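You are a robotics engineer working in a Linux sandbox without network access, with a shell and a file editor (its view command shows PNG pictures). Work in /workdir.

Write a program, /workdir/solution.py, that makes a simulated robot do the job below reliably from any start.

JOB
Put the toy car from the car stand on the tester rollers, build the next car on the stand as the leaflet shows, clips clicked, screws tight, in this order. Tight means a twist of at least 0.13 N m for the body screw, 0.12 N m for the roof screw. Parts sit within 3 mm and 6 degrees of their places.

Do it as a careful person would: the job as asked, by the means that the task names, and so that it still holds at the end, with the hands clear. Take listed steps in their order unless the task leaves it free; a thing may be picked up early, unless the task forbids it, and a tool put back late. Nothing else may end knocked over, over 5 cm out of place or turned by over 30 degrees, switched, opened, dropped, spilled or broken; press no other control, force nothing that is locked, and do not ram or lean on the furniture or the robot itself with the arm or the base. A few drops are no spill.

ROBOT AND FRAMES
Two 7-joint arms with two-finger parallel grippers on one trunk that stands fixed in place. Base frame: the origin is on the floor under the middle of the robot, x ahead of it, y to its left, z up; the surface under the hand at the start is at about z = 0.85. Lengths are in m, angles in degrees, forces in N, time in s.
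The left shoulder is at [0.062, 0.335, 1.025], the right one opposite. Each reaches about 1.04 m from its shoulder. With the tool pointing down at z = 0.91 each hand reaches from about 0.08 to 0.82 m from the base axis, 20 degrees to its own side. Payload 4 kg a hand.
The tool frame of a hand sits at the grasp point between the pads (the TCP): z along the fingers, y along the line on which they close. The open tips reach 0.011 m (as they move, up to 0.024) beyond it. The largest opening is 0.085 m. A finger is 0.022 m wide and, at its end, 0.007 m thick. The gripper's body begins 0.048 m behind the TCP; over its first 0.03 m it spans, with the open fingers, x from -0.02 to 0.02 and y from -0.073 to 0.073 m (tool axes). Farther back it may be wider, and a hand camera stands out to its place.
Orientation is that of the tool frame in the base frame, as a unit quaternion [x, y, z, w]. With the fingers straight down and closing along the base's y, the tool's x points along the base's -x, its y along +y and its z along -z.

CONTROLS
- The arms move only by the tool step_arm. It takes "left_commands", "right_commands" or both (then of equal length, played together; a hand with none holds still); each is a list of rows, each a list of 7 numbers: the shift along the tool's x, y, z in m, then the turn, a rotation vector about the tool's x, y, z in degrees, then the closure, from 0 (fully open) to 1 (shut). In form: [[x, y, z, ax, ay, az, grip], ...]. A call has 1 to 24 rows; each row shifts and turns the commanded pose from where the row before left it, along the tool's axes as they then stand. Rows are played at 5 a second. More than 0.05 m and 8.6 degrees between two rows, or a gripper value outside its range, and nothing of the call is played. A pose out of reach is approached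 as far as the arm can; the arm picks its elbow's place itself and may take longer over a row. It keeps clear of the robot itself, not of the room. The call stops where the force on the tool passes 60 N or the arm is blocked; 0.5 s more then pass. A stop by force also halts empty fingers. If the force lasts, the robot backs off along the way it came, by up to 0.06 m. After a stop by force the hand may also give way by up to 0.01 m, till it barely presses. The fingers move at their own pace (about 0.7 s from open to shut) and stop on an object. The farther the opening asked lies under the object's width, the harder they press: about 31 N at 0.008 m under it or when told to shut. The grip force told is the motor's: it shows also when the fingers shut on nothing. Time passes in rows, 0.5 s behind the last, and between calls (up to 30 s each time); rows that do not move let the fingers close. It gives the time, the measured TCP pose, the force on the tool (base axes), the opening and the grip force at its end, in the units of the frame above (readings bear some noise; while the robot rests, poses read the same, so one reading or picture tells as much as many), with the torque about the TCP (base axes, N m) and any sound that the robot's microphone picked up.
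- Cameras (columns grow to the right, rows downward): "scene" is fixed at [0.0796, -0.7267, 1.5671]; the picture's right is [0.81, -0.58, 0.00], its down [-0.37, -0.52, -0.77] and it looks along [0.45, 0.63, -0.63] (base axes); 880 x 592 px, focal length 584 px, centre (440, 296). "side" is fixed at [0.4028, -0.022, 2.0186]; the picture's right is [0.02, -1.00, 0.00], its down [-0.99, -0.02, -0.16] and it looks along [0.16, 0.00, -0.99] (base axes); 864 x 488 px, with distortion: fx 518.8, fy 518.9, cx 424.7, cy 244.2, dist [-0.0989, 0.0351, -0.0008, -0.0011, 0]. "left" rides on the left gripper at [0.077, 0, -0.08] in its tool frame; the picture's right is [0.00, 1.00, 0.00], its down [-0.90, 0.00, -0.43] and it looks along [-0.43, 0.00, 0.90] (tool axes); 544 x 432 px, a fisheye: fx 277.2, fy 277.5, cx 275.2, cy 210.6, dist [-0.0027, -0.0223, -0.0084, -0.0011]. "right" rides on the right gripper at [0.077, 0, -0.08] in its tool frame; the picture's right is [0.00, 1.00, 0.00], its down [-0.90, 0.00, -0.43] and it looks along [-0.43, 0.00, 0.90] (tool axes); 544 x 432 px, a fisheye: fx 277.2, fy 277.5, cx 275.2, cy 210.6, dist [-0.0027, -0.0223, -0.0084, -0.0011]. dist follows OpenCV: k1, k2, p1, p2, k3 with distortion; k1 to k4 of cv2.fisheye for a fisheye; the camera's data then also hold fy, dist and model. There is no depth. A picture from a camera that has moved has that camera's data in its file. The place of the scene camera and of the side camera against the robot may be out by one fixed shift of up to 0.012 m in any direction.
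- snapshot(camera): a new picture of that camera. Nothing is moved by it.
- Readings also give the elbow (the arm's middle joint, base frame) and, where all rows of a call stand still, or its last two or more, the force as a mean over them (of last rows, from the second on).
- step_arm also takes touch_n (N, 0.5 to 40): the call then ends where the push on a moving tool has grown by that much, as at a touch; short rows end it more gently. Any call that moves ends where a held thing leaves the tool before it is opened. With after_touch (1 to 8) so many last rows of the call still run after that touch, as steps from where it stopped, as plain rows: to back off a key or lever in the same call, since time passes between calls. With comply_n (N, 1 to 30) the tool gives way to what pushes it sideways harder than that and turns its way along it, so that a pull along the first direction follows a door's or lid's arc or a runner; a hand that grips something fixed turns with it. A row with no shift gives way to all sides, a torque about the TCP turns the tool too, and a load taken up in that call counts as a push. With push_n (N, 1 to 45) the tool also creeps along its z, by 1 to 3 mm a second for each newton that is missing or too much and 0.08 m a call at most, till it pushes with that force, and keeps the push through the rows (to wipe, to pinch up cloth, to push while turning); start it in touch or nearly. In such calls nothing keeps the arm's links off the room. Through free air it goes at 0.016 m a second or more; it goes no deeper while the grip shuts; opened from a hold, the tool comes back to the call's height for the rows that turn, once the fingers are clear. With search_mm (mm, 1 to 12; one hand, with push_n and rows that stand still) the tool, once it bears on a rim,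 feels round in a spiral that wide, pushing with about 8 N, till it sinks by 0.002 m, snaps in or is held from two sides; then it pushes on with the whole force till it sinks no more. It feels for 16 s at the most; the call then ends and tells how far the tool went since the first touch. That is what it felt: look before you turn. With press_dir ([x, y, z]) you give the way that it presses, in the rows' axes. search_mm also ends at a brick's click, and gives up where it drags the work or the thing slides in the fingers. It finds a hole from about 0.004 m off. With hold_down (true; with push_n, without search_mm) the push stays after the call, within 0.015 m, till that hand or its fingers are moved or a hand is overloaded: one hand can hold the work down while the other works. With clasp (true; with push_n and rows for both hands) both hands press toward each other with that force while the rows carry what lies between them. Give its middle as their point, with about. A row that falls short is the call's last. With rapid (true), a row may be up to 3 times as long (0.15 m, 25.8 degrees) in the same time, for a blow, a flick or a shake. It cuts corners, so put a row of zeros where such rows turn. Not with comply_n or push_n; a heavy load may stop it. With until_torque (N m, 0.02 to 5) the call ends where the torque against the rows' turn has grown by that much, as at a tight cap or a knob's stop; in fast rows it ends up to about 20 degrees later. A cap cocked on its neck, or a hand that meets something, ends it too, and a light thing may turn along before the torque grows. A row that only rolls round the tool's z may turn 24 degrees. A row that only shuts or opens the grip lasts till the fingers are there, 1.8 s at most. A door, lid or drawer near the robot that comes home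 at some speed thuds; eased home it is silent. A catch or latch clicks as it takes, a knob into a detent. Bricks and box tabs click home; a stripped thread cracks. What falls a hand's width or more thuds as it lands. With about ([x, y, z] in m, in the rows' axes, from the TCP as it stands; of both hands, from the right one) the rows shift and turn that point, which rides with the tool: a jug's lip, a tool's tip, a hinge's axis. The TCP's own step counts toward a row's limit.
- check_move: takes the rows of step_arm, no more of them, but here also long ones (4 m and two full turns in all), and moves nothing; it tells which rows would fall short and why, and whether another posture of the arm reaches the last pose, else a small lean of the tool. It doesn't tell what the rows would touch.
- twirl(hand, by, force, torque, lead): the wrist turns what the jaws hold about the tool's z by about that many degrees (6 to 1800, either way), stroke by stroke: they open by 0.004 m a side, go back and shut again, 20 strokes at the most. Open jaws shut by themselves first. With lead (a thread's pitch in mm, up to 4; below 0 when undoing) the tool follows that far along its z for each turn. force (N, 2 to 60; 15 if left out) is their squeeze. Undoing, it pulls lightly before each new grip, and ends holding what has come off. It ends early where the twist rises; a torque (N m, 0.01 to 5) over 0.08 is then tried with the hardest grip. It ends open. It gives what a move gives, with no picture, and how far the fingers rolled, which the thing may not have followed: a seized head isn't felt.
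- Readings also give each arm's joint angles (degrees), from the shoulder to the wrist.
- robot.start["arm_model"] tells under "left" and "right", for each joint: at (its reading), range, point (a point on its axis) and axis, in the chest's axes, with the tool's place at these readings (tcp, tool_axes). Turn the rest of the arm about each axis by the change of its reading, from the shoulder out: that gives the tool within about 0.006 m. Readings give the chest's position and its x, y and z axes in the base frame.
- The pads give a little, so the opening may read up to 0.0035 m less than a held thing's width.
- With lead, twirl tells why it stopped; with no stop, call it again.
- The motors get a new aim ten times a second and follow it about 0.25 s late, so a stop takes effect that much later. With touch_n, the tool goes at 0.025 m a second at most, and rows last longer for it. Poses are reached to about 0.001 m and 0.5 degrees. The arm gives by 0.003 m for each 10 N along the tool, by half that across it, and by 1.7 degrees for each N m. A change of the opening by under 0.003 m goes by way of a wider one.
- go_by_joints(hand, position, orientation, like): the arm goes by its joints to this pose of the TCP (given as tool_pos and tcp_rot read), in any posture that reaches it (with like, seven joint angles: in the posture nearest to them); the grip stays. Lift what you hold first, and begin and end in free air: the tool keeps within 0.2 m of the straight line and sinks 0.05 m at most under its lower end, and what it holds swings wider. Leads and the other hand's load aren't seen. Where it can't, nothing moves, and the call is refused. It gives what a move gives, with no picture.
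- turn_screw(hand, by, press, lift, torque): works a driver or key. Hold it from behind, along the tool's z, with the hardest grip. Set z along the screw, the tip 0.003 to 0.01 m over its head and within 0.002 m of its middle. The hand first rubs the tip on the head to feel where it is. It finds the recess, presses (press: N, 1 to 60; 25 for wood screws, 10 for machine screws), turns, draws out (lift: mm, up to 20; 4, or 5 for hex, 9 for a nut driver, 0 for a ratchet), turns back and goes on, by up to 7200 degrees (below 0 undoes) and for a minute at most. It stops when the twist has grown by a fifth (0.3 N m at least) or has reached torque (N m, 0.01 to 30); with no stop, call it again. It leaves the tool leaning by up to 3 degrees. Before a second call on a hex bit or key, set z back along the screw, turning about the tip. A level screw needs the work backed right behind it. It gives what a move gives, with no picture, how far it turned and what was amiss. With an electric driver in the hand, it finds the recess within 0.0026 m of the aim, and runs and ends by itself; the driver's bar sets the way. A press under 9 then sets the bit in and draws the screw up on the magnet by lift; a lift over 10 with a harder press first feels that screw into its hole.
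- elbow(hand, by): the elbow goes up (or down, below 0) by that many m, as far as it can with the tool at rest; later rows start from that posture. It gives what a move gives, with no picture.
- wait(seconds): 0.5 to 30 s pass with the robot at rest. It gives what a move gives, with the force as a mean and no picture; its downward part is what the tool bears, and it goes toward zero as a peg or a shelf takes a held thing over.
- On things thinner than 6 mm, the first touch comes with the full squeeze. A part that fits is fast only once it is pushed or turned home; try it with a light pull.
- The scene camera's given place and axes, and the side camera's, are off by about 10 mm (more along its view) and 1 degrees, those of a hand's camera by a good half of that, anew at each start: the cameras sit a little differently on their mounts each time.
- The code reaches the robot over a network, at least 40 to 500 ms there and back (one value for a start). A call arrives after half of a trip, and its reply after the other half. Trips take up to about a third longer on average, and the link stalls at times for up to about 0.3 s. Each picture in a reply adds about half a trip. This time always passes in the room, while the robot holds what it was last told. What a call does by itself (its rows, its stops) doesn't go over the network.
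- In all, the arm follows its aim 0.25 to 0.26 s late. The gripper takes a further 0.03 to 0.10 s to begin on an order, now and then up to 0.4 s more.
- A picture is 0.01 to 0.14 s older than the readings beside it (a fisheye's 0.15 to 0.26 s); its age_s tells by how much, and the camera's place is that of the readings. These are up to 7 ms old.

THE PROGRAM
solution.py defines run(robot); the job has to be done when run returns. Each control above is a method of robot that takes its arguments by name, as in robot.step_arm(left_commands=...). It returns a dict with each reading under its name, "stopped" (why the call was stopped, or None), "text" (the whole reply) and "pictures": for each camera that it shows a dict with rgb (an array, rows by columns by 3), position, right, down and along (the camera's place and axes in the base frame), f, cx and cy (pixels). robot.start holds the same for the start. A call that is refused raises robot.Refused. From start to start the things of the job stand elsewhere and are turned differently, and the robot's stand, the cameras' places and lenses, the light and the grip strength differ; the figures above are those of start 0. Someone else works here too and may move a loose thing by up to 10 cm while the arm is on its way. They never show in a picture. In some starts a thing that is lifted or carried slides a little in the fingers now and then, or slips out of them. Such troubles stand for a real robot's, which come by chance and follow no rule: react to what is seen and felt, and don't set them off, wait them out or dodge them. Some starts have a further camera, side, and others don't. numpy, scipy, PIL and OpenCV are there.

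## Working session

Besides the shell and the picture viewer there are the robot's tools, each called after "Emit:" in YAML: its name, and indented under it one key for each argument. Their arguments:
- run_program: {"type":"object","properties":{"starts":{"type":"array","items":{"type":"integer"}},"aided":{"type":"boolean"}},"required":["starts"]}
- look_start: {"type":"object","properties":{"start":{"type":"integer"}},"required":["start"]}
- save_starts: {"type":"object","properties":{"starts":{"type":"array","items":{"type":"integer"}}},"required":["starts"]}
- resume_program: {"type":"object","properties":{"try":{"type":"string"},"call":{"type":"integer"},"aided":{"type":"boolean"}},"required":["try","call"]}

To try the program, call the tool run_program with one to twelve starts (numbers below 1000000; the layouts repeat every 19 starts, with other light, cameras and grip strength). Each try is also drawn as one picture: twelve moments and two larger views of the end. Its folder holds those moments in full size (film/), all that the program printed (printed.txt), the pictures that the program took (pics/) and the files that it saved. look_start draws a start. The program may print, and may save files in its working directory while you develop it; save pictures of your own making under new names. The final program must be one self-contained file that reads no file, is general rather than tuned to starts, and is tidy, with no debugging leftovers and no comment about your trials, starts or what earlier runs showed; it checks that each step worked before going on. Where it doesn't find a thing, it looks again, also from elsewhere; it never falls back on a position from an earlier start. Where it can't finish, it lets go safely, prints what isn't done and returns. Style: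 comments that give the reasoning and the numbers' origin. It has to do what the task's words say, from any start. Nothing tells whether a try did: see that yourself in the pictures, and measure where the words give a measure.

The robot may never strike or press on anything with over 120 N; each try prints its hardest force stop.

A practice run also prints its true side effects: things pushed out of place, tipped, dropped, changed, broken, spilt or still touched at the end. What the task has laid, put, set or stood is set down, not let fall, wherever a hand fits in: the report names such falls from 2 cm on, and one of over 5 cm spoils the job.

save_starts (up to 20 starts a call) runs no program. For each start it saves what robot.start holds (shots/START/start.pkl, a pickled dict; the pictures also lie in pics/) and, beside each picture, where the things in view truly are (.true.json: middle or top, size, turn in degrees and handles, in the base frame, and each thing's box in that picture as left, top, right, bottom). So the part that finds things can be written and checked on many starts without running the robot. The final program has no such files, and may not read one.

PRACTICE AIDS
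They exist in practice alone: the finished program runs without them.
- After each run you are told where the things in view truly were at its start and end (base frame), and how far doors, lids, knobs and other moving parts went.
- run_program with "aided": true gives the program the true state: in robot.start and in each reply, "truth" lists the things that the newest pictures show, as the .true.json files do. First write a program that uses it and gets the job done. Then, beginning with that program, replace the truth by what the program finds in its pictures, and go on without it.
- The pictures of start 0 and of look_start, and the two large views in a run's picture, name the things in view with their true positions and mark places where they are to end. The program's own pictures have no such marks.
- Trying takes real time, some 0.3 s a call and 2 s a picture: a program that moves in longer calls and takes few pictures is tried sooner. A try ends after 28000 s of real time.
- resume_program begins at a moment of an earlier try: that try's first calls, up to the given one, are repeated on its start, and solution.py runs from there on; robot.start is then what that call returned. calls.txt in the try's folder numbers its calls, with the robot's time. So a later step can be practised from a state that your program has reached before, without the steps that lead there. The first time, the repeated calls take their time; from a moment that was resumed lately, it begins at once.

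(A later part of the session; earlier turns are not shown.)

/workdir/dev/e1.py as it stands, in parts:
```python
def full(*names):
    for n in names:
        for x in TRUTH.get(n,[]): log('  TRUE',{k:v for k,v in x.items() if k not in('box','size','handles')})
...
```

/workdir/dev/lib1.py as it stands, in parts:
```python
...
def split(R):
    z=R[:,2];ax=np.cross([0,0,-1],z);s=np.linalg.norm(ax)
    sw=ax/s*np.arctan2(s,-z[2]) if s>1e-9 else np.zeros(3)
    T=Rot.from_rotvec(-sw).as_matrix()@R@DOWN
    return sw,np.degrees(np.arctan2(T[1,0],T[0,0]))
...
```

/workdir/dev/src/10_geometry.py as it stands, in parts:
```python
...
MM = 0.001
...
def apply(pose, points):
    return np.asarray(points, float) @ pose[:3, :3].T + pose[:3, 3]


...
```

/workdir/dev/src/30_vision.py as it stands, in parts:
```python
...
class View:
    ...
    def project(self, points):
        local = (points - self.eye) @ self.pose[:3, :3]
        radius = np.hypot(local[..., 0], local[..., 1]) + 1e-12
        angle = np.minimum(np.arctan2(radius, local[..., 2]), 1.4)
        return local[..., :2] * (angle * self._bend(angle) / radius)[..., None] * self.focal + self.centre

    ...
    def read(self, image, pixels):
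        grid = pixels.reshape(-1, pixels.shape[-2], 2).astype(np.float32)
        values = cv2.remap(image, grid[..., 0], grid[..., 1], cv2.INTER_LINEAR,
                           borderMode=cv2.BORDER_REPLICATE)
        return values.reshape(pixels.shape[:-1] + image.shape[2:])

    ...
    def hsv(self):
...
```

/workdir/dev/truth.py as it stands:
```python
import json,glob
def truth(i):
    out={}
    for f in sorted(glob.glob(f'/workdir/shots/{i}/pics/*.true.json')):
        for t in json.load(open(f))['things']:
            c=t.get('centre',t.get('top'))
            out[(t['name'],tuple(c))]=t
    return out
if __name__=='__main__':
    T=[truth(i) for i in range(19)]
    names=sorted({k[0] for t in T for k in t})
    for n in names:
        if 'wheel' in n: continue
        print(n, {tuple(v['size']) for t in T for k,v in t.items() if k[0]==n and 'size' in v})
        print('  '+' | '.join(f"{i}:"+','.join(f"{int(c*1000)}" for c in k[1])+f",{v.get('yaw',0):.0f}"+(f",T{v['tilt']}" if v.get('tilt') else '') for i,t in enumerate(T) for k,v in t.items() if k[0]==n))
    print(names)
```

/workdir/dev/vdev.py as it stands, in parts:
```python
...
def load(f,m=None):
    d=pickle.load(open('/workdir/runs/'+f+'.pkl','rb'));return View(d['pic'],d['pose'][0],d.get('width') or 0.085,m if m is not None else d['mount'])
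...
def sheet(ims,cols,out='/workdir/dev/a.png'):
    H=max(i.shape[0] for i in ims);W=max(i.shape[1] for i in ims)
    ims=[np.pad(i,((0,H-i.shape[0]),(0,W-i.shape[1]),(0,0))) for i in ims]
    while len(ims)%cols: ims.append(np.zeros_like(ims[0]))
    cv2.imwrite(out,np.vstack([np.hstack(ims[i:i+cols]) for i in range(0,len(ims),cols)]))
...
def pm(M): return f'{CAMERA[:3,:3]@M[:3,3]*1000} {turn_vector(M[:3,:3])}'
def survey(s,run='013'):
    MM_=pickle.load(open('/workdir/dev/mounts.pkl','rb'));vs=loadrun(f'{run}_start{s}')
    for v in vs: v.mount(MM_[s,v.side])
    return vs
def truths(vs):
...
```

```bash
cd /workdir; cat dev/e1.py; python3 dev/truth.py | head -150 | cut -c1-220; ls runs shots | head -80
```

```text
def full(*names):
    for n in names:
        for x in TRUTH.get(n,[]): log('  TRUE',{k:v for k,v in x.items() if k not in('box','size','handles')})
def tw(A,**k):
    A.call('twirl',hand=A.side,**k);A.aim=A.tool;A.set_opening(A.width);log('   j',A.reply[A.side+'_joint angles'])
def run(robot):
    L,R=setup(robot,259);L.closure=1-L.width/0.085
    C=frame([0.6355,0.2919,0.8882],yaw=-34.5)
    placed=[(s,offset(*xy,DECK)) for s,xy in [(MOTOR_AXLE,PEGS['motor axle']),(FRONT_AXLE,PEGS['front axle']),(HORN,PEGS['horn']),(BALLAST,(0,FRONT_POST)),(SEAT,PEGS['left seat'])]]
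    for name,shape,T,g,w,op,two,xy,tn in [
        ('seat',SEAT,frame([0.324,-0.18,0.85],yaw=-28),gp(5,22,180,0,7.5),5,16,None,PEGS['right seat'],'bucket seat'),
        ('dash',DASHBOARD,frame([0.3341,-0.2865,0.85],yaw=73.8),gp(44,18,90),44,54,None,PEGS['dashboard'],'dashboard')]:
        log('==',name)
        if name=='seat': T=looks(L,shape,T,name,(60,180))
        hold=pick(L,T,g,w,op,two)
        pl=offset(*xy,DECK)
        C=put(L,shape,hold,pl,C,9,placed,release=5);placed.append((shape,pl));show(tn,'chassis')
    L.set_opening(0.06)
    vs=[peek(L,C[:3,3]+[0,0,0.01],d,y,sl) for y,sl,d in [(55,25,0.15),(145,40,0.16),(325,40,0.16)]];vs=[v for v in vs if v]
    C,q=fit(CHASSIS,C,vs,(2,2,0.5,0.05,0.05,1),others=[(s,C@p) for s,p in placed]);log('chassis',pp(C),q)
    L.travel(PARK['left'],1.0)
    log('== body')
    B=frame([0.491,-0.2158,0.854],yaw=-0.1);g=hand_pose([0,0.006,0.0615],270,45);G=B@g
    R.set_opening(0.066);R.travel(raised(G,0.05),1.05);R.move(R.aim);v=R.look()
    R.settle(raised(G,0.02));R.feel(-UP*0.02,5,0.004);R.open_to(0);v=R.look();hold=inverse(v.tool)@B;R.rise(0.06)
    G=C@offset(0,0,2)@inverse(hold)
    R.travel(raised(G,0.055),1.02,0.035);R.settle(raised(G,0.045),tries=1);v=R.look()
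    P,q=fit(BODY,v.tool@hold,[v],(1,1,1,1,2,1),axes=v.tool[:3,:3],reaches=(3,2,2));log('inhand',pp(inverse(v.tool@hold)@P),q)
    R.settle(raised(G,0.030),tries=2)
    for f in (4,10,20,30):
        R.feel(-UP*(R.tool[2,3]-G[2,3]+0.008),f,0.002);log('  ERR',pp(inverse(C@offset(0,0,2))@R.tool@hold))
    R.look();full('body shell','chassis');R.open_to(0.064);R.rise(0.06);R.move(R.aim);R.look();full('body shell','chassis')
    R.travel(PARK['right'],1.03)
    B=C@offset(0,0,2)
    def body(B):
        L.set_opening(0.06)
        vs=[peek(L,B[:3,3]+[0,0,0.04],d,y,sl,1.02) for y,sl,d in [(55,20,0.16),(145,30,0.16)]];vs=[v for v in vs if v]
        B,q=fit(BODY,B,vs,(3,3,1.5,0.3,0.3,3));log('body',pp(B),q);return B
    def screw(S,place,own):
        S=looks(L,SCREW,S,'screw',(60,180))
        S=frame(S[:3,3],yaw=yaw_of(place));hold=pick(L,S,gp(15,20,90),15,28)
        G=place@inverse(hold)
        L.travel(raised(G,0.03),1.02,0.035);L.settle(raised(G,0.020),tries=1);v=L.look()
        for dx,dy in [(0,0),(0,1),(0,-1),(1,0),(-1,0)]:
            L.settle(raised(place@offset(dx,dy)@inverse(hold),0.020),0.4*MM)
            L.feel(-UP*0.022,4,0.002);e=(inverse(place)@L.tool@hold)[:3,3]*1000;log('  ERR',e)
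            if e[2]<12: break
            L.rise(0.004)
        L.look();full('body screw','roof screw')
        if not own:
            tw(L,by=1500,force=15,torque=0.16,lead=2);L.look();full('body screw','roof screw','body shell')
        else:
            L.open_to(0.022);z0=L.tool[2,3];mid=L.aim
            for k in range(26):
                L.move(raised(mid,L.tool[2,3]-z0)@frame(rot=turn([0,0,-28])))
                tw(L,by=56,force=15,torque=0.16,lead=2)
                if k%6==0: L.look();full('body screw')
                if 'twist' in L.reply['text'] and k>8 and 'no ' not in L.reply['text'][-200:]: break
            L.look();full('body screw','body shell')
        L.rise(0.05);L.look()
    B=body(B);log('== rear screw')
    screw(frame([0.4935,0.2776,0.85]),B@offset(0,REAR_POST,BOSS_TOP-17),False)
    B=body(B);log('== front screw')
    screw(frame([0.523,0.054,0.854]),B@offset(0,FRONT_POST,BOSS_TOP-17),True)
    B=body(B);L.travel(PARK['left'],1.03)
    log('== roof')
    F=frame([0.399,-0.2725,0.866]);g=hand_pose([0,-0.006,0.0185],270,45);G=F@g
    R.set_opening(0.07);R.travel(raised(G,0.05),1.05);R.move(R.aim);v=R.look();F,q=fit(ROOF,F,[v],(2,2,0.3,.1,.1,2));log(pp(F),q);G=F@g
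    R.settle(raised(G,0.015));R.feel(-UP*0.015,5,0.004);R.open_to(0);v=R.look();hold=inverse(v.tool)@F;R.rise(0.06)
    pl=B@offset(0,ROOF_HOLE-6.4,46.5);G=pl@inverse(hold)
    R.travel(raised(G,0.03),1.03,0.035);R.settle(raised(G,0.012),tries=2);R.look()
    for f in (4,10,20):
        R.feel(-UP*(R.tool[2,3]-G[2,3]+0.006),f,0.0015);log('  ERR',pp(inverse(pl)@R.tool@hold))
    R.look();R.open_to(0.066);R.rise(0.06);R.move(R.aim);R.look();full('roof panel','body shell')
    R.travel(PARK['right'],1.03)
    L.set_opening(0.06)
    vs=[peek(L,B[:3,3]+[0,0,0.04],d,y,sl,1.02) for y,sl,d in [(55,20,0.16),(145,40,0.16)]];vs=[v for v in vs if v]
    F,q=fit(ROOF,pl,vs,(3,3,2,0.5,0.5,3));log('roof',pp(F),q,pp(inverse(B)@F))
    log('== roof screw')
    screw(frame([0.328,0.119,0.85]),F@offset(0,6.4,7-17),False)
    for y,sl,d in [(55,20,0.16),(145,50,0.18)]: peek(L,B[:3,3]+[0,0,0.04],d,y,sl,1.04)
    full('chassis','body shell','roof panel','roof screw','body screw')
    print(time.time()-T0)
ballast weight {(0.019, 0.019, 0.016)}
  0:450,-439,858,-114 | 1:319,184,858,-151 | 2:455,231,858,146 | 3:326,-255,858,-83 | 4:333,-243,862,-2 | 5:479,2,862,-174 | 6:378,43,858,155 | 7:472,181,858,-53 | 8:542,359,858,-44 | 9:458,200,858,84 | 10:410,-119,862,6
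body screw {(0.015, 0.015, 0.028)}
  0:522,258,864,-124 | 0:311,-84,864,29 | 1:328,-19,864,15 | 1:466,261,864,-140 | 2:432,-23,868,146 | 2:326,259,864,-10 | 3:355,-122,868,-105 | 3:456,257,864,3 | 4:496,-58,864,170 | 4:450,188,864,-62 | 5:447,182,864,97 |
body shell {(0.082, 0.164, 0.051)}
  0:491,-315,880,0 | 1:491,-215,880,0 | 2:441,-265,880,0 | 3:491,-215,880,0 | 4:441,-265,880,0 | 5:441,-265,880,0 | 6:541,-215,880,0 | 7:441,-365,880,0 | 8:541,-215,880,0 | 9:491,-365,880,0 | 10:491,-215,880,0 | 11:441,-
bonnet screw {(0.009, 0.009, 0.01)}
  7:568,115,923,-35
bucket seat {(0.019, 0.02, 0.035)}
  0:333,-438,867,118 | 0:330,-224,867,-88 | 1:321,-124,867,-172 | 1:322,-267,867,-118 | 2:375,-91,871,19 | 2:268,-102,867,40 | 3:332,148,867,151 | 3:415,-1,871,134 | 4:347,-390,867,-67 | 4:266,-280,867,-87 | 5:328,-76,87
chassis {(0.081, 0.165, 0.028)}
  0:399,-15,878,0 | 1:399,85,878,0 | 2:349,35,878,0 | 3:420,136,878,-167,T1 | 4:349,35,878,0 | 5:349,35,878,0 | 6:449,85,878,0 | 7:319,48,875,145,T8 | 8:449,85,878,0 | 9:399,-65,878,0 | 10:399,85,878,0 | 11:299,78,876,-1
dashboard {(0.044, 0.013, 0.035)}
  0:399,-311,871,0 | 1:380,-107,871,-151 | 2:275,-335,867,10 | 3:423,-85,871,-47 | 4:268,-214,867,122 | 5:353,-241,871,109 | 6:435,-74,871,-97 | 7:273,-311,867,129 | 8:372,-155,867,47 | 9:451,-487,867,-63 | 10:332,-286,8
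direction switch set()
  2:615,-215,1039,0 | 3:665,-165,1039,0 | 5:615,-215,1039,0 | 10:665,-165,1039,0 | 11:615,-165,1039,0 | 15:615,-265,1039,0 | 17:615,-215,1039,0
front axle {(0.061, 0.014, 0.018)}
  0:489,-110,878,0 | 1:489,-10,878,0 | 2:439,-60,878,0 | 3:489,-10,878,0 | 4:439,-60,878,0 | 5:439,-60,878,0 | 6:539,-10,878,0 | 7:439,-160,878,0 | 8:539,-10,878,0 | 9:489,-160,878,0 | 10:489,-10,878,0 | 11:439,-10,878,0
horn unit {(0.03, 0.012, 0.016)}
  0:384,-129,862,122 | 1:463,208,858,4 | 2:272,56,858,-7 | 3:398,-133,862,-157 | 4:473,-12,862,172 | 5:426,276,858,-125 | 6:367,141,858,-56 | 7:270,-250,858,178 | 8:476,-99,862,77 | 9:419,-193,862,-86 | 10:394,-43,862,-5
motor axle {(0.061, 0.022, 0.02)}
  0:489,-175,879,0 | 1:489,-75,879,0 | 2:439,-125,879,0 | 3:489,-75,879,0 | 4:439,-125,879,0 | 5:439,-125,879,0 | 6:539,-75,879,0 | 7:439,-225,879,0 | 8:539,-75,879,0 | 9:489,-225,879,0 | 10:489,-75,879,0 | 11:439,-75,87
roof panel {(0.057, 0.045, 0.007)}
  0:399,-373,869,0 | 1:399,-273,869,0 | 2:349,-323,869,0 | 3:399,-273,869,0 | 4:349,-323,869,0 | 5:349,-323,869,0 | 6:449,-273,869,0 | 7:349,-423,869,0 | 8:449,-273,869,0 | 9:399,-422,869,0 | 10:399,-273,869,0 | 11:349,-
roof screw {(0.015, 0.015, 0.028)}
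  0:532,-11,868,21 | 1:527,99,868,-51 | 2:267,-166,864,-69 | 3:406,-40,868,-87 | 4:435,-91,868,8 | 5:263,-97,864,-106 | 6:370,82,864,18 | 7:348,-147,868,12 | 8:598,-38,864,62 | 9:533,10,868,-133 | 10:328,119,864,10 | 11:
tester rollers {(0.1, 0.184)}
  0:835,-115,899,-90 | 1:835,-15,899,-90 | 2:785,-65,899,-90 | 3:835,-15,899,-90 | 4:785,-65,899,-90 | 5:785,-65,899,-90 | 6:885,-15,899,-90 | 7:785,-165,899,-90 | 8:885,-15,899,-90 | 9:835,-165,899,-90 | 10:835,-15,899,
toy car {(0.084, 0.164, 0.054)}
  0:637,192,915,-35 | 1:637,292,915,-35 | 2:587,242,915,-35 | 3:637,292,915,-35 | 4:587,242,915,-35 | 5:587,242,915,-35 | 6:687,292,915,-35 | 7:587,142,915,-35 | 8:687,292,915,-35 | 9:637,142,915,-35 | 10:637,292,915,-35
['ballast weight', 'body screw', 'body shell', 'bonnet screw', 'bucket seat', 'chassis', 'dashboard', 'direction switch', 'front axle', 'front right wheel', 'horn unit', 'motor axle', 'motor axle right wheel', 'roof pane
runs:
002_start0
003_start0
004_start0
005_start0
005_start4
006_start10
007_start10
008_start10
009_start10
010_start10
011_start10
012_start10
013_start19
013_start20
013_start21
013_start22
013_start23
013_start24
013_start25
013_start26
014_start10
015_start10
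016_start10

shots:
0
1
10
11
12
13
14
15
16
17
18
2
3
4
5
6
7
8
9
```

View /workdir/start0/pics/000_scene.png

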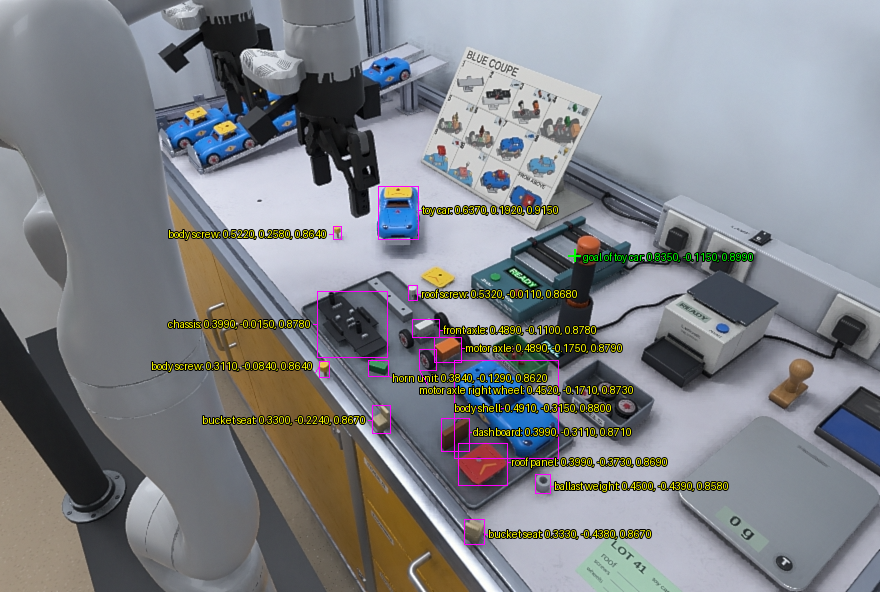

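```bash
cd /workdir; cat > dev/t3.py <<'E'
exec(open('/workdir/dev/vdev.py').read())
V=survey(int(sys.argv[1]))
sheet([cv2.resize(v.rgb[:,:,::-1],None,fx=0.72,fy=0.72,interpolation=cv2.INTER_AREA) for v in V],5)
E
python3 dev/t3.py 22; python3 dev/truth.py | cut -c1-600 | sed -n 1,34p | grep -v "^[a-z]" | tr '|' '\n' | wc -l; python3 - <<'E'
import json,glob
t=json.load(open('/workdir/shots/0/pics/000_scene.true.json')) if glob.glob('/workdir/shots/0/pics/000_scene.true.json') else None
print(glob.glob('/workdir/shots/0/**',recursive=True))
print(json.dumps(t)[:1500])
E
```

```text
278
['/workdir/shots/0/', '/workdir/shots/0/start.pkl', '/workdir/shots/0/pics', '/workdir/shots/0/pics/000_scene.png', '/workdir/shots/0/pics/000_left.json', '/workdir/shots/0/pics/000_left.png', '/workdir/shots/0/pics/000_side.true.json', '/workdir/shots/0/pics/000_scene.json', '/workdir/shots/0/pics/000_scene.true.json', '/workdir/shots/0/pics/000_right.true.json', '/workdir/shots/0/pics/000_right.png', '/workdir/shots/0/pics/000_left.true.json', '/workdir/shots/0/pics/000_side.json', '/workdir/shots/0/pics/000_right.json', '/workdir/shots/0/pics/000_side.png']
{"time_s": 0.0, "things": [{"name": "toy car", "centre": [0.637, 0.192, 0.915], "size": [0.084, 0.164, 0.054], "yaw": -35.0, "tilt": 0, "foot_top_z": [0.887, 0.942], "box": [378, 186, 418, 239]}, {"name": "tester rollers", "top": [0.835, -0.115, 0.899], "size": [0.1, 0.184], "yaw": -90.0}, {"name": "chassis", "centre": [0.399, -0.015, 0.878], "size": [0.081, 0.165, 0.028], "yaw": 0.0, "tilt": 0, "foot_top_z": [0.864, 0.892], "box": [317, 291, 387, 357]}, {"name": "ballast weight", "centre": [0.45, -0.439, 0.858], "size": [0.019, 0.019, 0.016], "yaw": -114.0, "tilt": 0, "foot_top_z": [0.85, 0.866], "box": [535, 474, 550, 493]}, {"name":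 "body shell", "centre": [0.491, -0.315, 0.88], "size": [0.082, 0.164, 0.051], "yaw": 0.0, "tilt": 0, "foot_top_z": [0.854, 0.905], "box": [454, 360, 558, 458]}, {"name": "front axle", "centre": [0.489, -0.11, 0.878], "size": [0.061, 0.014, 0.018], "yaw": 0.0, "tilt": 0, "foot_top_z": [0.869, 0.887], "box": [412, 319, 439, 337]}, {"name": "motor axle", "centre": [0.489, -0.175, 0.879], "size": [0.061, 0.022, 0.02], "yaw": 0.0, "tilt": 0, "foot_top_z": [0.869, 0.889], "box": [434, 337, 461, 362]}, {"name": "dashboard", "centre": [0.399, -0.311, 0.871], "size": [0.044, 0.013, 0.035], "yaw": 0.0, "tilt": 0, "foot_top_z": [0.854, 0.889], "box": [441, 418, 469, 451]}, {"name": "horn unit", "centre": [0.384, -0.129, 0.862], "size": [0.03, 0.012, 0.016], "yaw": 122.0, "tilt": 0, "foot_top_z": [0.854, 0.87], "box": [368, 360, 388, 376]}, {"name": "bucke
```

View /workdir/dev/a.png

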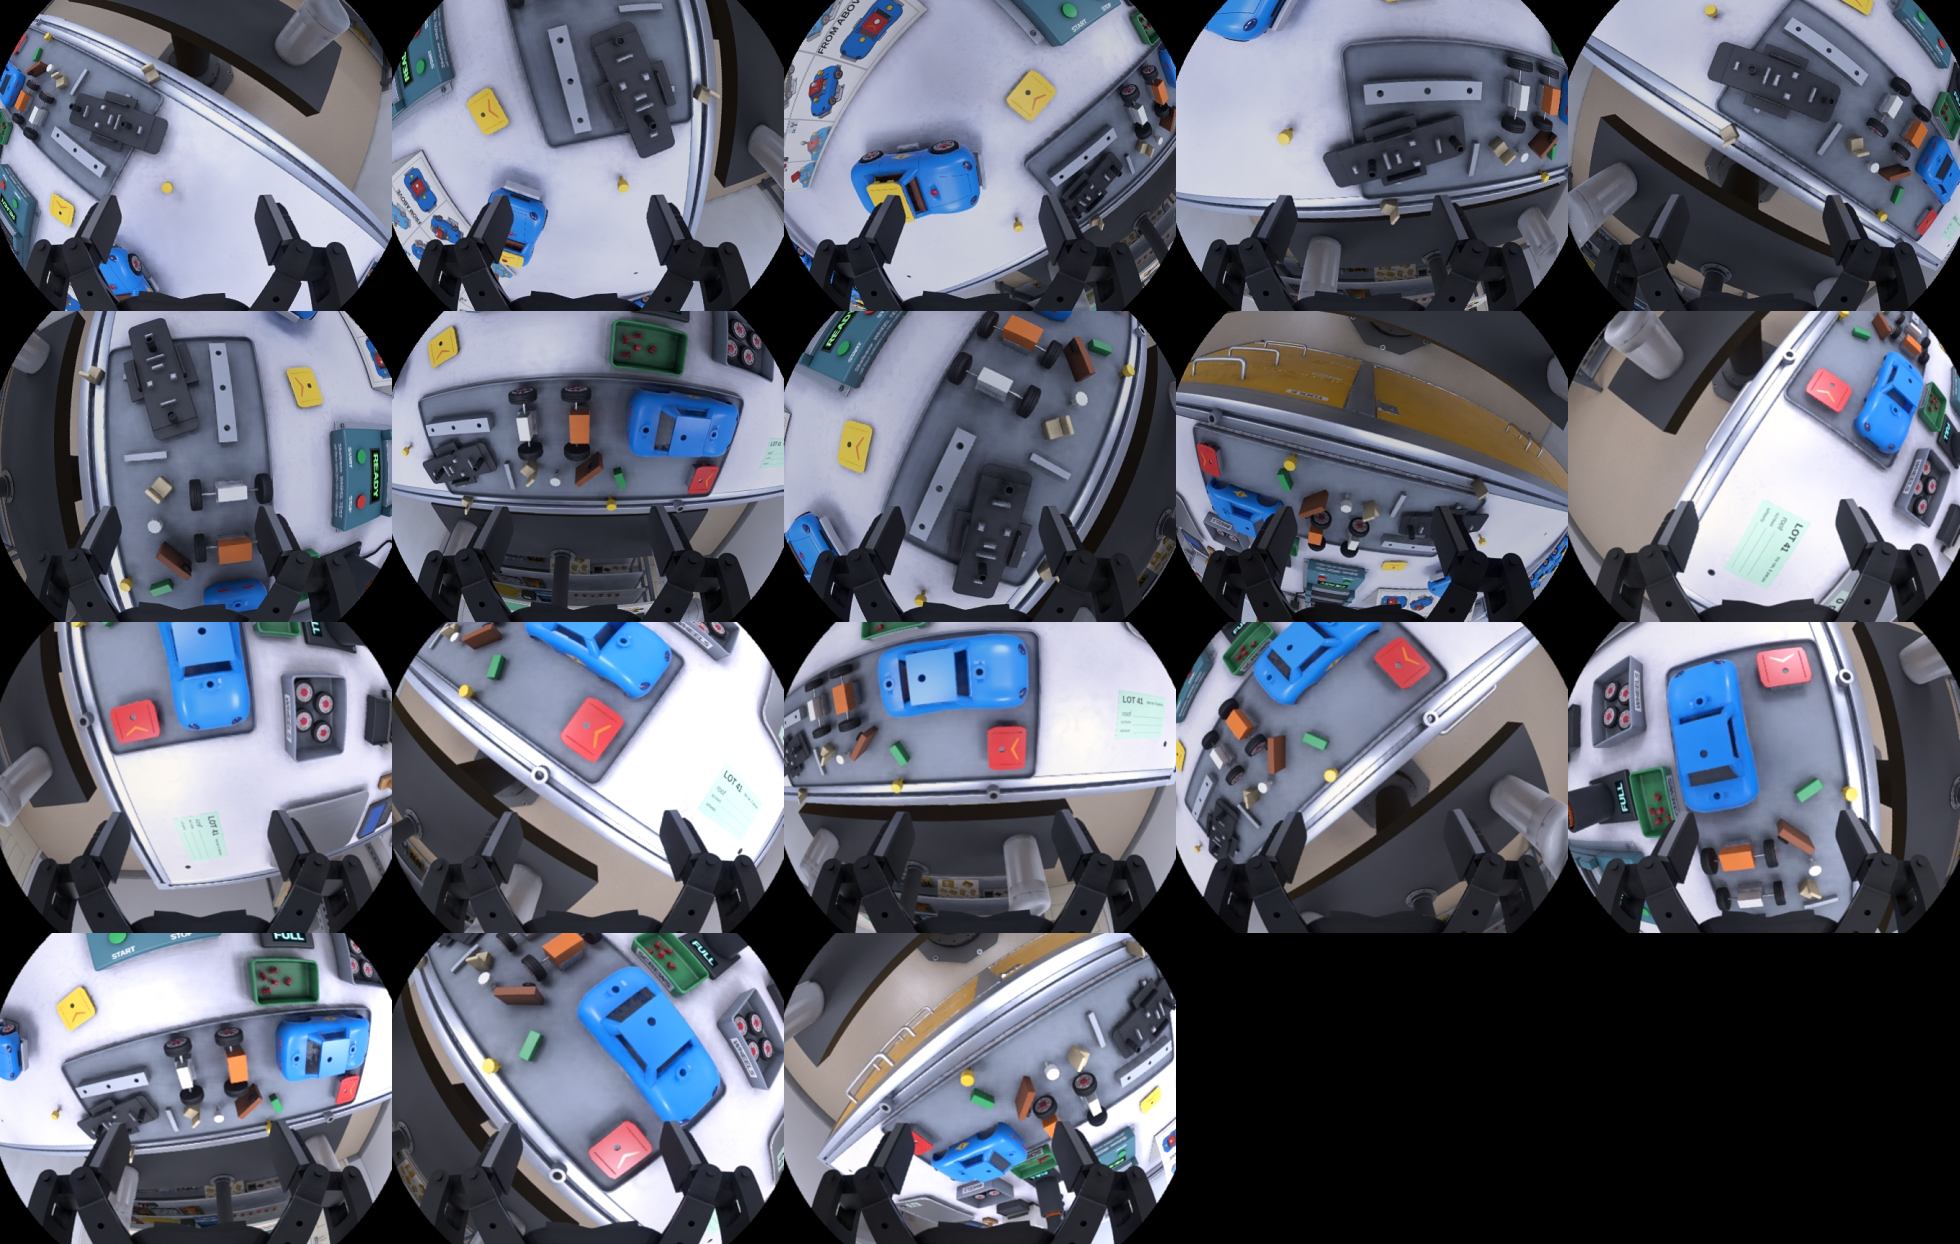

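```bash
cd /workdir; cat > dev/t3.py <<'E'
exec(open('/workdir/dev/vdev.py').read())
ims=[]
for s in range(19,27):
    V=survey(s);xs=np.arange(0.22,0.70,0.002);ys=np.arange(0.42,-0.55,-0.002)
    G=np.stack([*np.meshgrid(xs,ys),np.full((len(ys),len(xs)),0.868)],-1)
    tot=0;w=0.01;out=''
    for v in V:
        px=v.project(G);t=v.read(v.clear,px)*(0.25/np.linalg.norm(G-v.eye,axis=-1))**3
        val=v.hsv[...,2];white=np.percentile(val[v.clear>0.5],92);out+=f' {white:.2f}'
        tot=tot+t*v.read(val,px)/white;w=w+t
    print(s,out)
    ims.append(np.repeat(np.clip(255*(tot/w),0,255).astype(np.uint8)[...,None],3,2))
    tr=truths(V);T=tr['chassis'][0];p=apply(T,np.array([[15,-55,3],[-15,-55,3],[15,60,5],[33,0,2],[55,60,-10],[-55,60,-10]])*MM);print([ims[-1][int((0.42-q[1])/0.002),int((q[0]-.22)/.002),0] for q in p])
sheet(ims,8)
E
python3 dev/t3.py
```

```text
19  0.87 1.00 0.90 0.92 0.88 0.90 0.95 1.00 0.91 0.47 0.52 0.51 0.48 0.50 0.49 0.47 0.50 0.47
[np.uint8(86), np.uint8(80), np.uint8(80), np.uint8(75), np.uint8(156), np.uint8(182)]
20  0.95 1.00 0.93 0.97 0.97 0.93 0.88 0.93 0.82 1.00 1.00 1.00 0.93 0.94 0.92 1.00 0.92 0.92
[np.uint8(87), np.uint8(88), np.uint8(83), np.uint8(66), np.uint8(149), np.uint8(198)]
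21  0.96 0.92 1.00 0.99 1.00 0.99 1.00 1.00 0.91 0.99 0.86 0.87 0.91 0.89 0.89 0.96 0.88 0.80
[np.uint8(80), np.uint8(80), np.uint8(81), np.uint8(67), np.uint8(148), np.uint8(155)]
22  0.87 0.83 0.82 0.85 0.79 0.81 0.80 0.77 0.68 0.99 0.95 1.00 0.97 0.91 0.95 1.00 0.97 0.97
[np.uint8(87), np.uint8(86), np.uint8(76), np.uint8(73), np.uint8(161), np.uint8(192)]
23  0.86 0.84 0.82 0.86 0.82 0.82 0.88 0.85 0.81 0.96 0.92 0.91 0.92 0.86 0.86 0.97 0.90 0.87
[np.uint8(77), np.uint8(84), np.uint8(74), np.uint8(64), np.uint8(146), np.uint8(150)]
24  0.89 0.83 0.89 0.86 0.91 0.84 0.78 0.80 0.74 0.85 0.86 0.86 0.87 0.89 0.85 0.94 0.89 0.84
[np.uint8(82), np.uint8(84), np.uint8(79), np.uint8(65), np.uint8(151), np.uint8(162)]
25  1.00 1.00 1.00 1.00 1.00 0.97 0.97 1.00 0.82 0.94 0.98 0.89 0.89 0.79 0.87 0.88 0.87 0.85
[np.uint8(88), np.uint8(91), np.uint8(80), np.uint8(65), np.uint8(165), np.uint8(198)]
26  1.00 0.98 0.95 0.98 1.00 0.95 0.93 0.85 0.95 0.91 0.96 0.88 0.92 0.87 0.87 1.01 0.89 0.87
[np.uint8(100), np.uint8(82), np.uint8(73), np.uint8(74), np.uint8(169), np.uint8(147)]
```

View /workdir/dev/a.png

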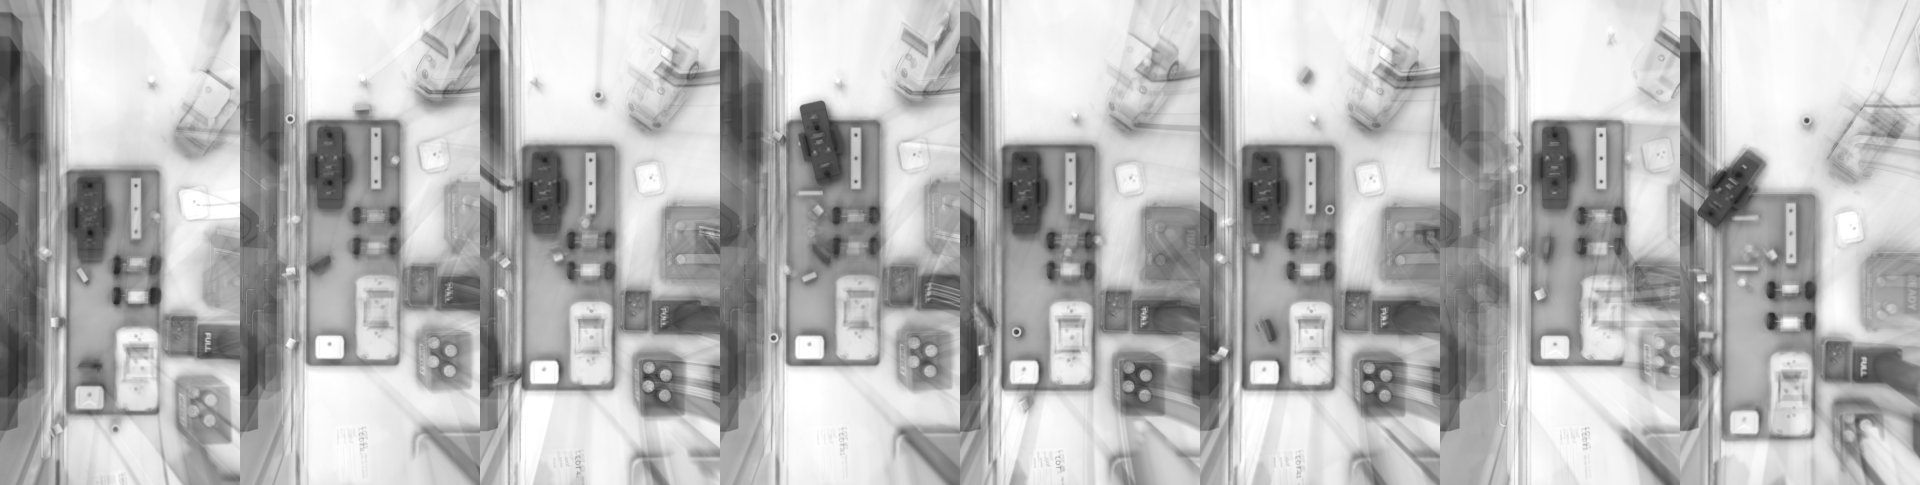

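```bash
cd /workdir; python3 - <<'E'
import json,glob
for s in range(19):
    seen={}
    for f in glob.glob(f'/workdir/shots/{s}/pics/*.true.json'):
        for x in json.load(open(f))['things']:
            seen[x['name'],tuple(x.get('centre',x.get('top')))]=x
    o=[]
    for (n,c),x in sorted(seen.items()):
        if n in('ballast weight','body screw','roof screw','bucket seat','dashboard','horn unit','chassis'):
            o.append(f"{n.split()[0][:4]} {c[0]*1000:.0f},{c[1]*1000:.0f},{x['foot_top_z'][0]*1000:.0f}"+(f" T{x['tilt']}" if x['tilt'] else ''))
    print(s,' | '.join(o))
E
python3 dev/t3.py >/dev/null; cat > dev/t4.py <<'E'
exec(open('/workdir/dev/vdev.py').read())
V=survey(25)
sheet([cv2.resize(v.rgb[:,:,::-1],None,fx=0.5,fy=0.5,interpolation=cv2.INTER_AREA) for v in V[9:]],5)
print(pm(pickle.load(open('/workdir/dev/mounts.pkl','rb'))[25,'right']))
E
python3 dev/t4.py; grep -v "snap$" runs/013_start25/log.txt | cut -c1-260 | tail -22
```

```text
0 ball 450,-439,850 | body 311,-84,850 | body 522,258,850 | buck 330,-224,850 | buck 333,-438,850 | chas 399,-15,864 | dash 399,-311,854 | horn 384,-129,854 | roof 532,-11,854
1 ball 319,184,850 | body 328,-19,850 | body 466,261,850 | buck 321,-124,850 | buck 322,-267,850 | chas 399,85,864 | dash 380,-107,854 | horn 463,208,850 | roof 527,99,854
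2 ball 455,231,850 | body 326,259,850 | body 432,-23,854 | buck 268,-102,850 | buck 375,-91,854 | chas 349,35,864 | dash 275,-335,850 | horn 272,56,850 | roof 267,-166,850
3 ball 326,-255,850 | body 355,-122,854 | body 456,257,850 | buck 332,148,850 | buck 415,-1,854 | chas 420,136,863 T1 | dash 423,-85,854 | horn 398,-133,854 | roof 406,-40,854
4 ball 333,-243,854 | body 450,188,850 | body 496,-58,850 | buck 266,-280,850 | buck 347,-390,850 | chas 349,35,864 | dash 268,-214,850 | horn 473,-12,854 | roof 435,-91,854
5 ball 479,2,854 | body 276,-24,850 | body 447,182,850 | buck 263,-285,850 | buck 328,-76,854 | chas 349,35,864 | dash 353,-241,854 | horn 426,276,850 | roof 263,-97,850
6 ball 378,43,850 | body 561,352,850 | body 596,103,850 | buck 382,-85,850 | buck 420,-168,854 | chas 449,85,864 | dash 435,-74,854 | horn 367,141,850 | roof 370,82,850
7 ball 472,181,850 | body 270,-174,850 | body 361,-84,854 | buck 262,-133,850 | buck 402,-91,854 | chas 319,48,848 T8 | dash 273,-311,850 | horn 270,-250,850 | roof 348,-147,854
8 ball 542,359,850 | body 363,49,850 | body 540,183,853 T105 | buck 379,-259,850 | buck 474,-37,854 | chas 449,85,864 | dash 372,-155,850 | horn 476,-99,854 | roof 598,-38,850
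9 ball 458,200,850 | body 359,-224,854 | body 530,-95,854 | buck 319,-108,850 | buck 330,-452,850 | chas 399,-65,864 | dash 451,-487,850 | horn 419,-193,854 | roof 533,10,854
10 ball 410,-119,854 | body 493,278,850 | body 523,54,854 | buck 319,-87,850 | buck 324,-180,850 | chas 399,85,864 | dash 332,-286,850 | horn 394,-43,854 | roof 328,119,850
11 ball 478,32,854 | body 434,21,854 | body 445,246,850 | buck 282,-218,850 | buck 356,-335,850 | chas 299,78,858 T4 | dash 275,-151,850 | horn 350,-215,854 | roof 346,228,850
12 ball 321,-32,850 | body 463,14,854 | body 499,89,850 | buck 331,-203,850 | buck 514,-13,854 | chas 399,-65,864 | dash 318,-406,850 | horn 329,-255,850 | roof 520,171,850
13 ball 437,295,850 | body 383,-34,854 | body 532,108,854 | buck 313,-194,850 | buck 379,-195,854 | chas 399,85,864 | dash 315,-279,850 | horn 337,-70,850 | roof 315,-17,850
14 ball 392,-139,854 | body 330,-134,850 | body 342,7,850 | buck 333,42,850 | buck 376,-97,854 | chas 402,210,850 T6 | dash 404,-347,850 | horn 472,204,850 | roof 548,10,850
15 ball 334,-265,854 | body 374,-169,854 | body 500,46,850 | buck 270,-433,850 | buck 326,-127,854 | chas 357,53,859 T2 | dash 336,-211,854 | horn 260,-114,850 | roof 479,-42,854
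16 ball 337,-176,854 | body 266,50,850 | body 496,-88,850 | buck 263,-410,850 | buck 463,-19,854 | chas 349,-15,864 | dash 365,-253,854 | horn 284,-245,850 | roof 464,179,850
17 ball 424,121,854 | body 269,-33,850 | body 437,219,850 | buck 264,-114,850 | buck 284,-201,850 | chas 349,35,864 | dash 347,-197,854 | horn 279,-316,850 | roof 363,-115,854
18 ball 284,-143,850 | body 293,-4,850 | body 483,-9,854 | buck 332,-44,854 | buck 338,-439,850 | chas 430,181,850 | dash 282,-324,850 | horn 392,48,854 | roof 286,-245,850
[-4.99  0.76  6.45] [-0.37 -0.04  0.07]
#24 l   [458.   94.1 957.7] y117.0 [-18.3  -9.3] F [-0.6, -0.2, -0.5] Tz 0.03 w 85.3 0.0 
#26 l   [288.3 -45.2 997.8] y17.3 [ 2.8 -9. ] F [0.0, 0.5, -0.8] Tz -0.02 w 85.3 0.1 
#27 l   [288.7 -44.9 997.7] y17.4 [ 2.8 -9. ] F [0.3, 0.3, 0.2] Tz 0.0 w 85.3 0.0 
#29 l   [ 299.7  550.2 1150.6] y120.2 [0.1 0.2] F [-0.1, 0.0, 0.9] Tz -0.01 w 85.3 0.2 
#30 r   [ 399.2 -429.6 1014.3] y-56.7 [21.3 14.1] F [-0.4, 0.0, -0.8] Tz -0.01 w 85.2 0.0 
#31 r   [ 399.3 -429.4 1014.3] y-56.7 [21.3 14.1] F [-0.2, 0.9, -0.3] Tz -0.01 w 85.2 0.1 
#33 r   [ 467.4 -307.7 1020.6] y-98.5 [-4.7  0.8] F [0.2, 0.5, 0.2] Tz 0.03 w 85.2 0.0 
#34 r   [ 467.5 -308.8 1020.7] y-98.5 [-4.7  0.8] F [-0.2, 0.0, 0.0] Tz 0.0 w 85.2 0.1 
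#36 r   [ 348.3 -309.6  979.9] y-143.3 [  9.4 -12.5] F [-0.6, 0.3, -0.2] Tz 0.04 w 85.2 0.1 
#37 r   [ 348.2 -309.5  979.9] y-143.2 [  9.3 -12.4] F [0.4, -0.4, 1.0] Tz -0.02 w 85.2 0.1 
#39 r   [ 412.2 -242.2 1020.8] y177.8 [0.2 4.5] F [0.2, -0.3, 0.5] Tz 0.0 w 85.2 0.1 
#40 r   [ 411.7 -242.2 1020.5] y177.9 [0.3 4.5] F [-0.3, -0.6, -0.9] Tz 0.0 w 85.2 0.0 
#42 r   [ 322.6 -163.1 1009. ] y139.3 [-6.9 -8.1] F [-0.3, 0.2, 0.0] Tz -0.03 w 85.2 0.0 
#43 r   [ 322.7 -162.8 1009.1] y139.3 [-6.9 -8. ] F [-0.6, -0.3, 0.1] Tz 0.02 w 85.2 0.0 
#45 r   [ 444.  -135.2  978.2] y79.9 [-20.4   3.7] F [0.1, -0.1, 0.0] Tz 0.0 w 85.2 0.0 
#46 r   [ 443.8 -135.2  978.3] y79.9 [-20.4   3.7] F [0.4, 0.1, 0.5] Tz 0.01 w 85.2 0.1 
#48 r   [ 530.1  -34.6 1023.5] y168.2 [1.8 9.4] F [0.4, -0.3, -1.0] Tz 0.0 w 85.2 0.1 
#49 r   [ 530.1  -34.6 1023.5] y168.2 [1.8 9.4] F [-0.4, 0.6, 0.9] Tz -0.03 w 85.2 0.2 
#51 r   [ 402.5 -220.9  958.1] y-129.3 [ 15.8 -13.2] F [0.1, 0.0, 1.1] Tz 0.02 w 85.2 0.1 
#52 r   [ 402.6 -220.7  957.9] y-129.5 [ 15.9 -13.1] F [-0.5, -0.2, -0.4] Tz -0.02 w 85.2 0.2 
#54 r   [335.3 -88.4 999.3] y-36.0 [-5.6 -7.6] F [0.2, -0.4, 0.3] Tz 0.0 w 85.2 0.1 
#55 r   [335.5 -88.7 999.4] y-36.1 [-5.6 -7.6] F [0.3, 0.2, 1.0] Tz -0.03 w 85.2 0.1 
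```

View /workdir/dev/a.png

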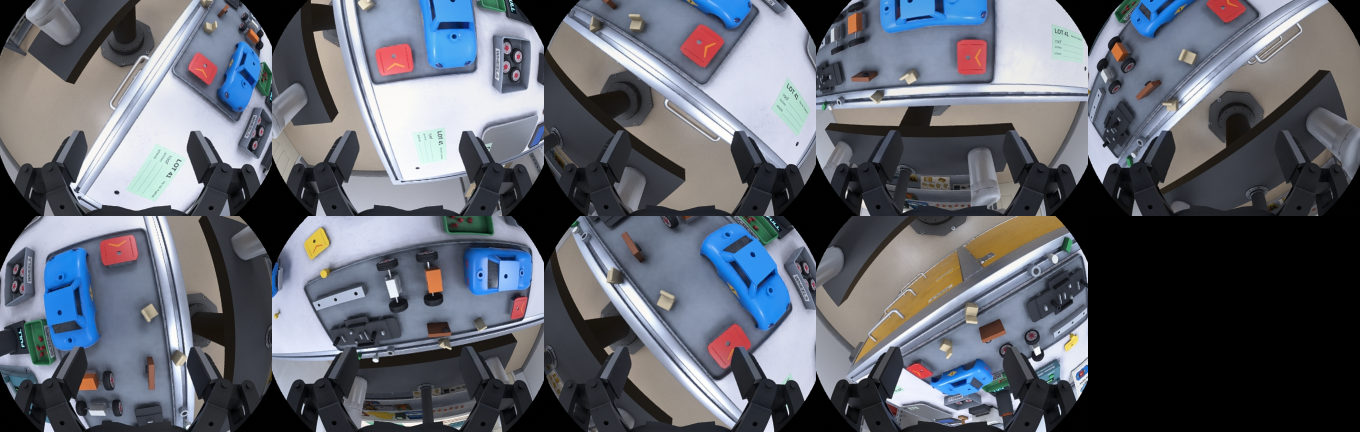

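```bash
cd /workdir; grep -E "twirl" runs/016_start10/log.txt | cut -c1-420 | sed -n '1,3p;28,29p'; python3 - <<'E'
exec(open('/workdir/dev/vdev.py').read())
ims=[]
for s in (0,2,6,7,9,13):
    d=pickle.load(open(f'/workdir/shots/{s}/start.pkl','rb'))
    for h in('left','right'): ims.append(cv2.resize(d['pictures'][h]['rgb'][:,:,::-1],None,fx=.85,fy=.85,interpolation=cv2.INTER_AREA))
print(d['pictures']['left'].keys(), d['text'][:1500])
sheet(ims,4)
E
```

```text
#372 l twirl {'by': 1500, 'force': 15, 'torque': 0.16, 'lead': 2} [675.6 347.3 952.7] y55.2 [-0.1  0.1] F [-1.2, 0.2, 0.2] Tz -0.02 w 0.1 29.7 fingers rolled: 0.0 strokes: 0 stopped: the jaws are shut, and hold nothing
#404 l twirl {'by': 56, 'force': 15, 'torque': 0.16, 'lead': 2} [621.8 268.9 959.5] y27.1 [-0.2  0.5] F [-0.6, -0.5, -0.1] Tz -0.02 w 22.5 0.0 fingers rolled: 56.0 strokes: 1
#407 l twirl {'by': 56, 'force': 15, 'torque': 0.16, 'lead': 2} [621.2 268.5 958.8] y27.4 [0.4 0.4] F [0.3, 0.0, 0.9] Tz 0.0 w 22.5 0.1 fingers rolled: 56.0 strokes: 1
#517 l twirl {'by': 1500, 'force': 15, 'torque': 0.16, 'lead': 2} [652.  313.2 974.3] y3.0 [-0.7 -0.7] F [0.0, 0.7, -0.1] Tz 0.0 w 22.6 0.1 fingers rolled: 950.0 strokes: 6
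dict_keys(['position', 'right', 'down', 'along', 'f', 'cx', 'cy', 'fy', 'dist', 'model', 'age_s', 'rgb']) clock: 0.0
left_tool_pos: [0.4142, 0.1999, 1.1533]
left_tcp_rot: [0.0, 1.0, 0.0, 0.0]
left_force: [0.1, 0.4, 0.6]
left_ft_torque: [-0.01, 0.01, 0.0]
left_gripper_width: 0.0852
left_grip_force: 0.0
left_joint angles: [-8.1, 11.4, -36.1, 76.3, 6.7, 94.4, 153.0]
left_elbow: [0.1389, 0.3478, 1.4366]
right_tool_pos: [0.3532, -0.1297, 1.1848]
right_tcp_rot: [0.0, 1.0, 0.0, 0.0]
right_force: [0.5, -0.7, -0.1]
right_ft_torque: [0.02, 0.02, -0.02]
right_gripper_width: 0.085
right_grip_force: 0.1
right_joint angles: [33.3, 6.1, -1.0, 74.5, 0.1, 99.3, 145.8]
right_elbow: [0.0987, -0.3096, 1.4413]
chest position: [-0.0001, -0.0001, 1.0248]
chest axes: [[1.0, 0.0, 0.0], [0.0, 1.0, 0.0], [0.0, 0.0, 1.0]]
```

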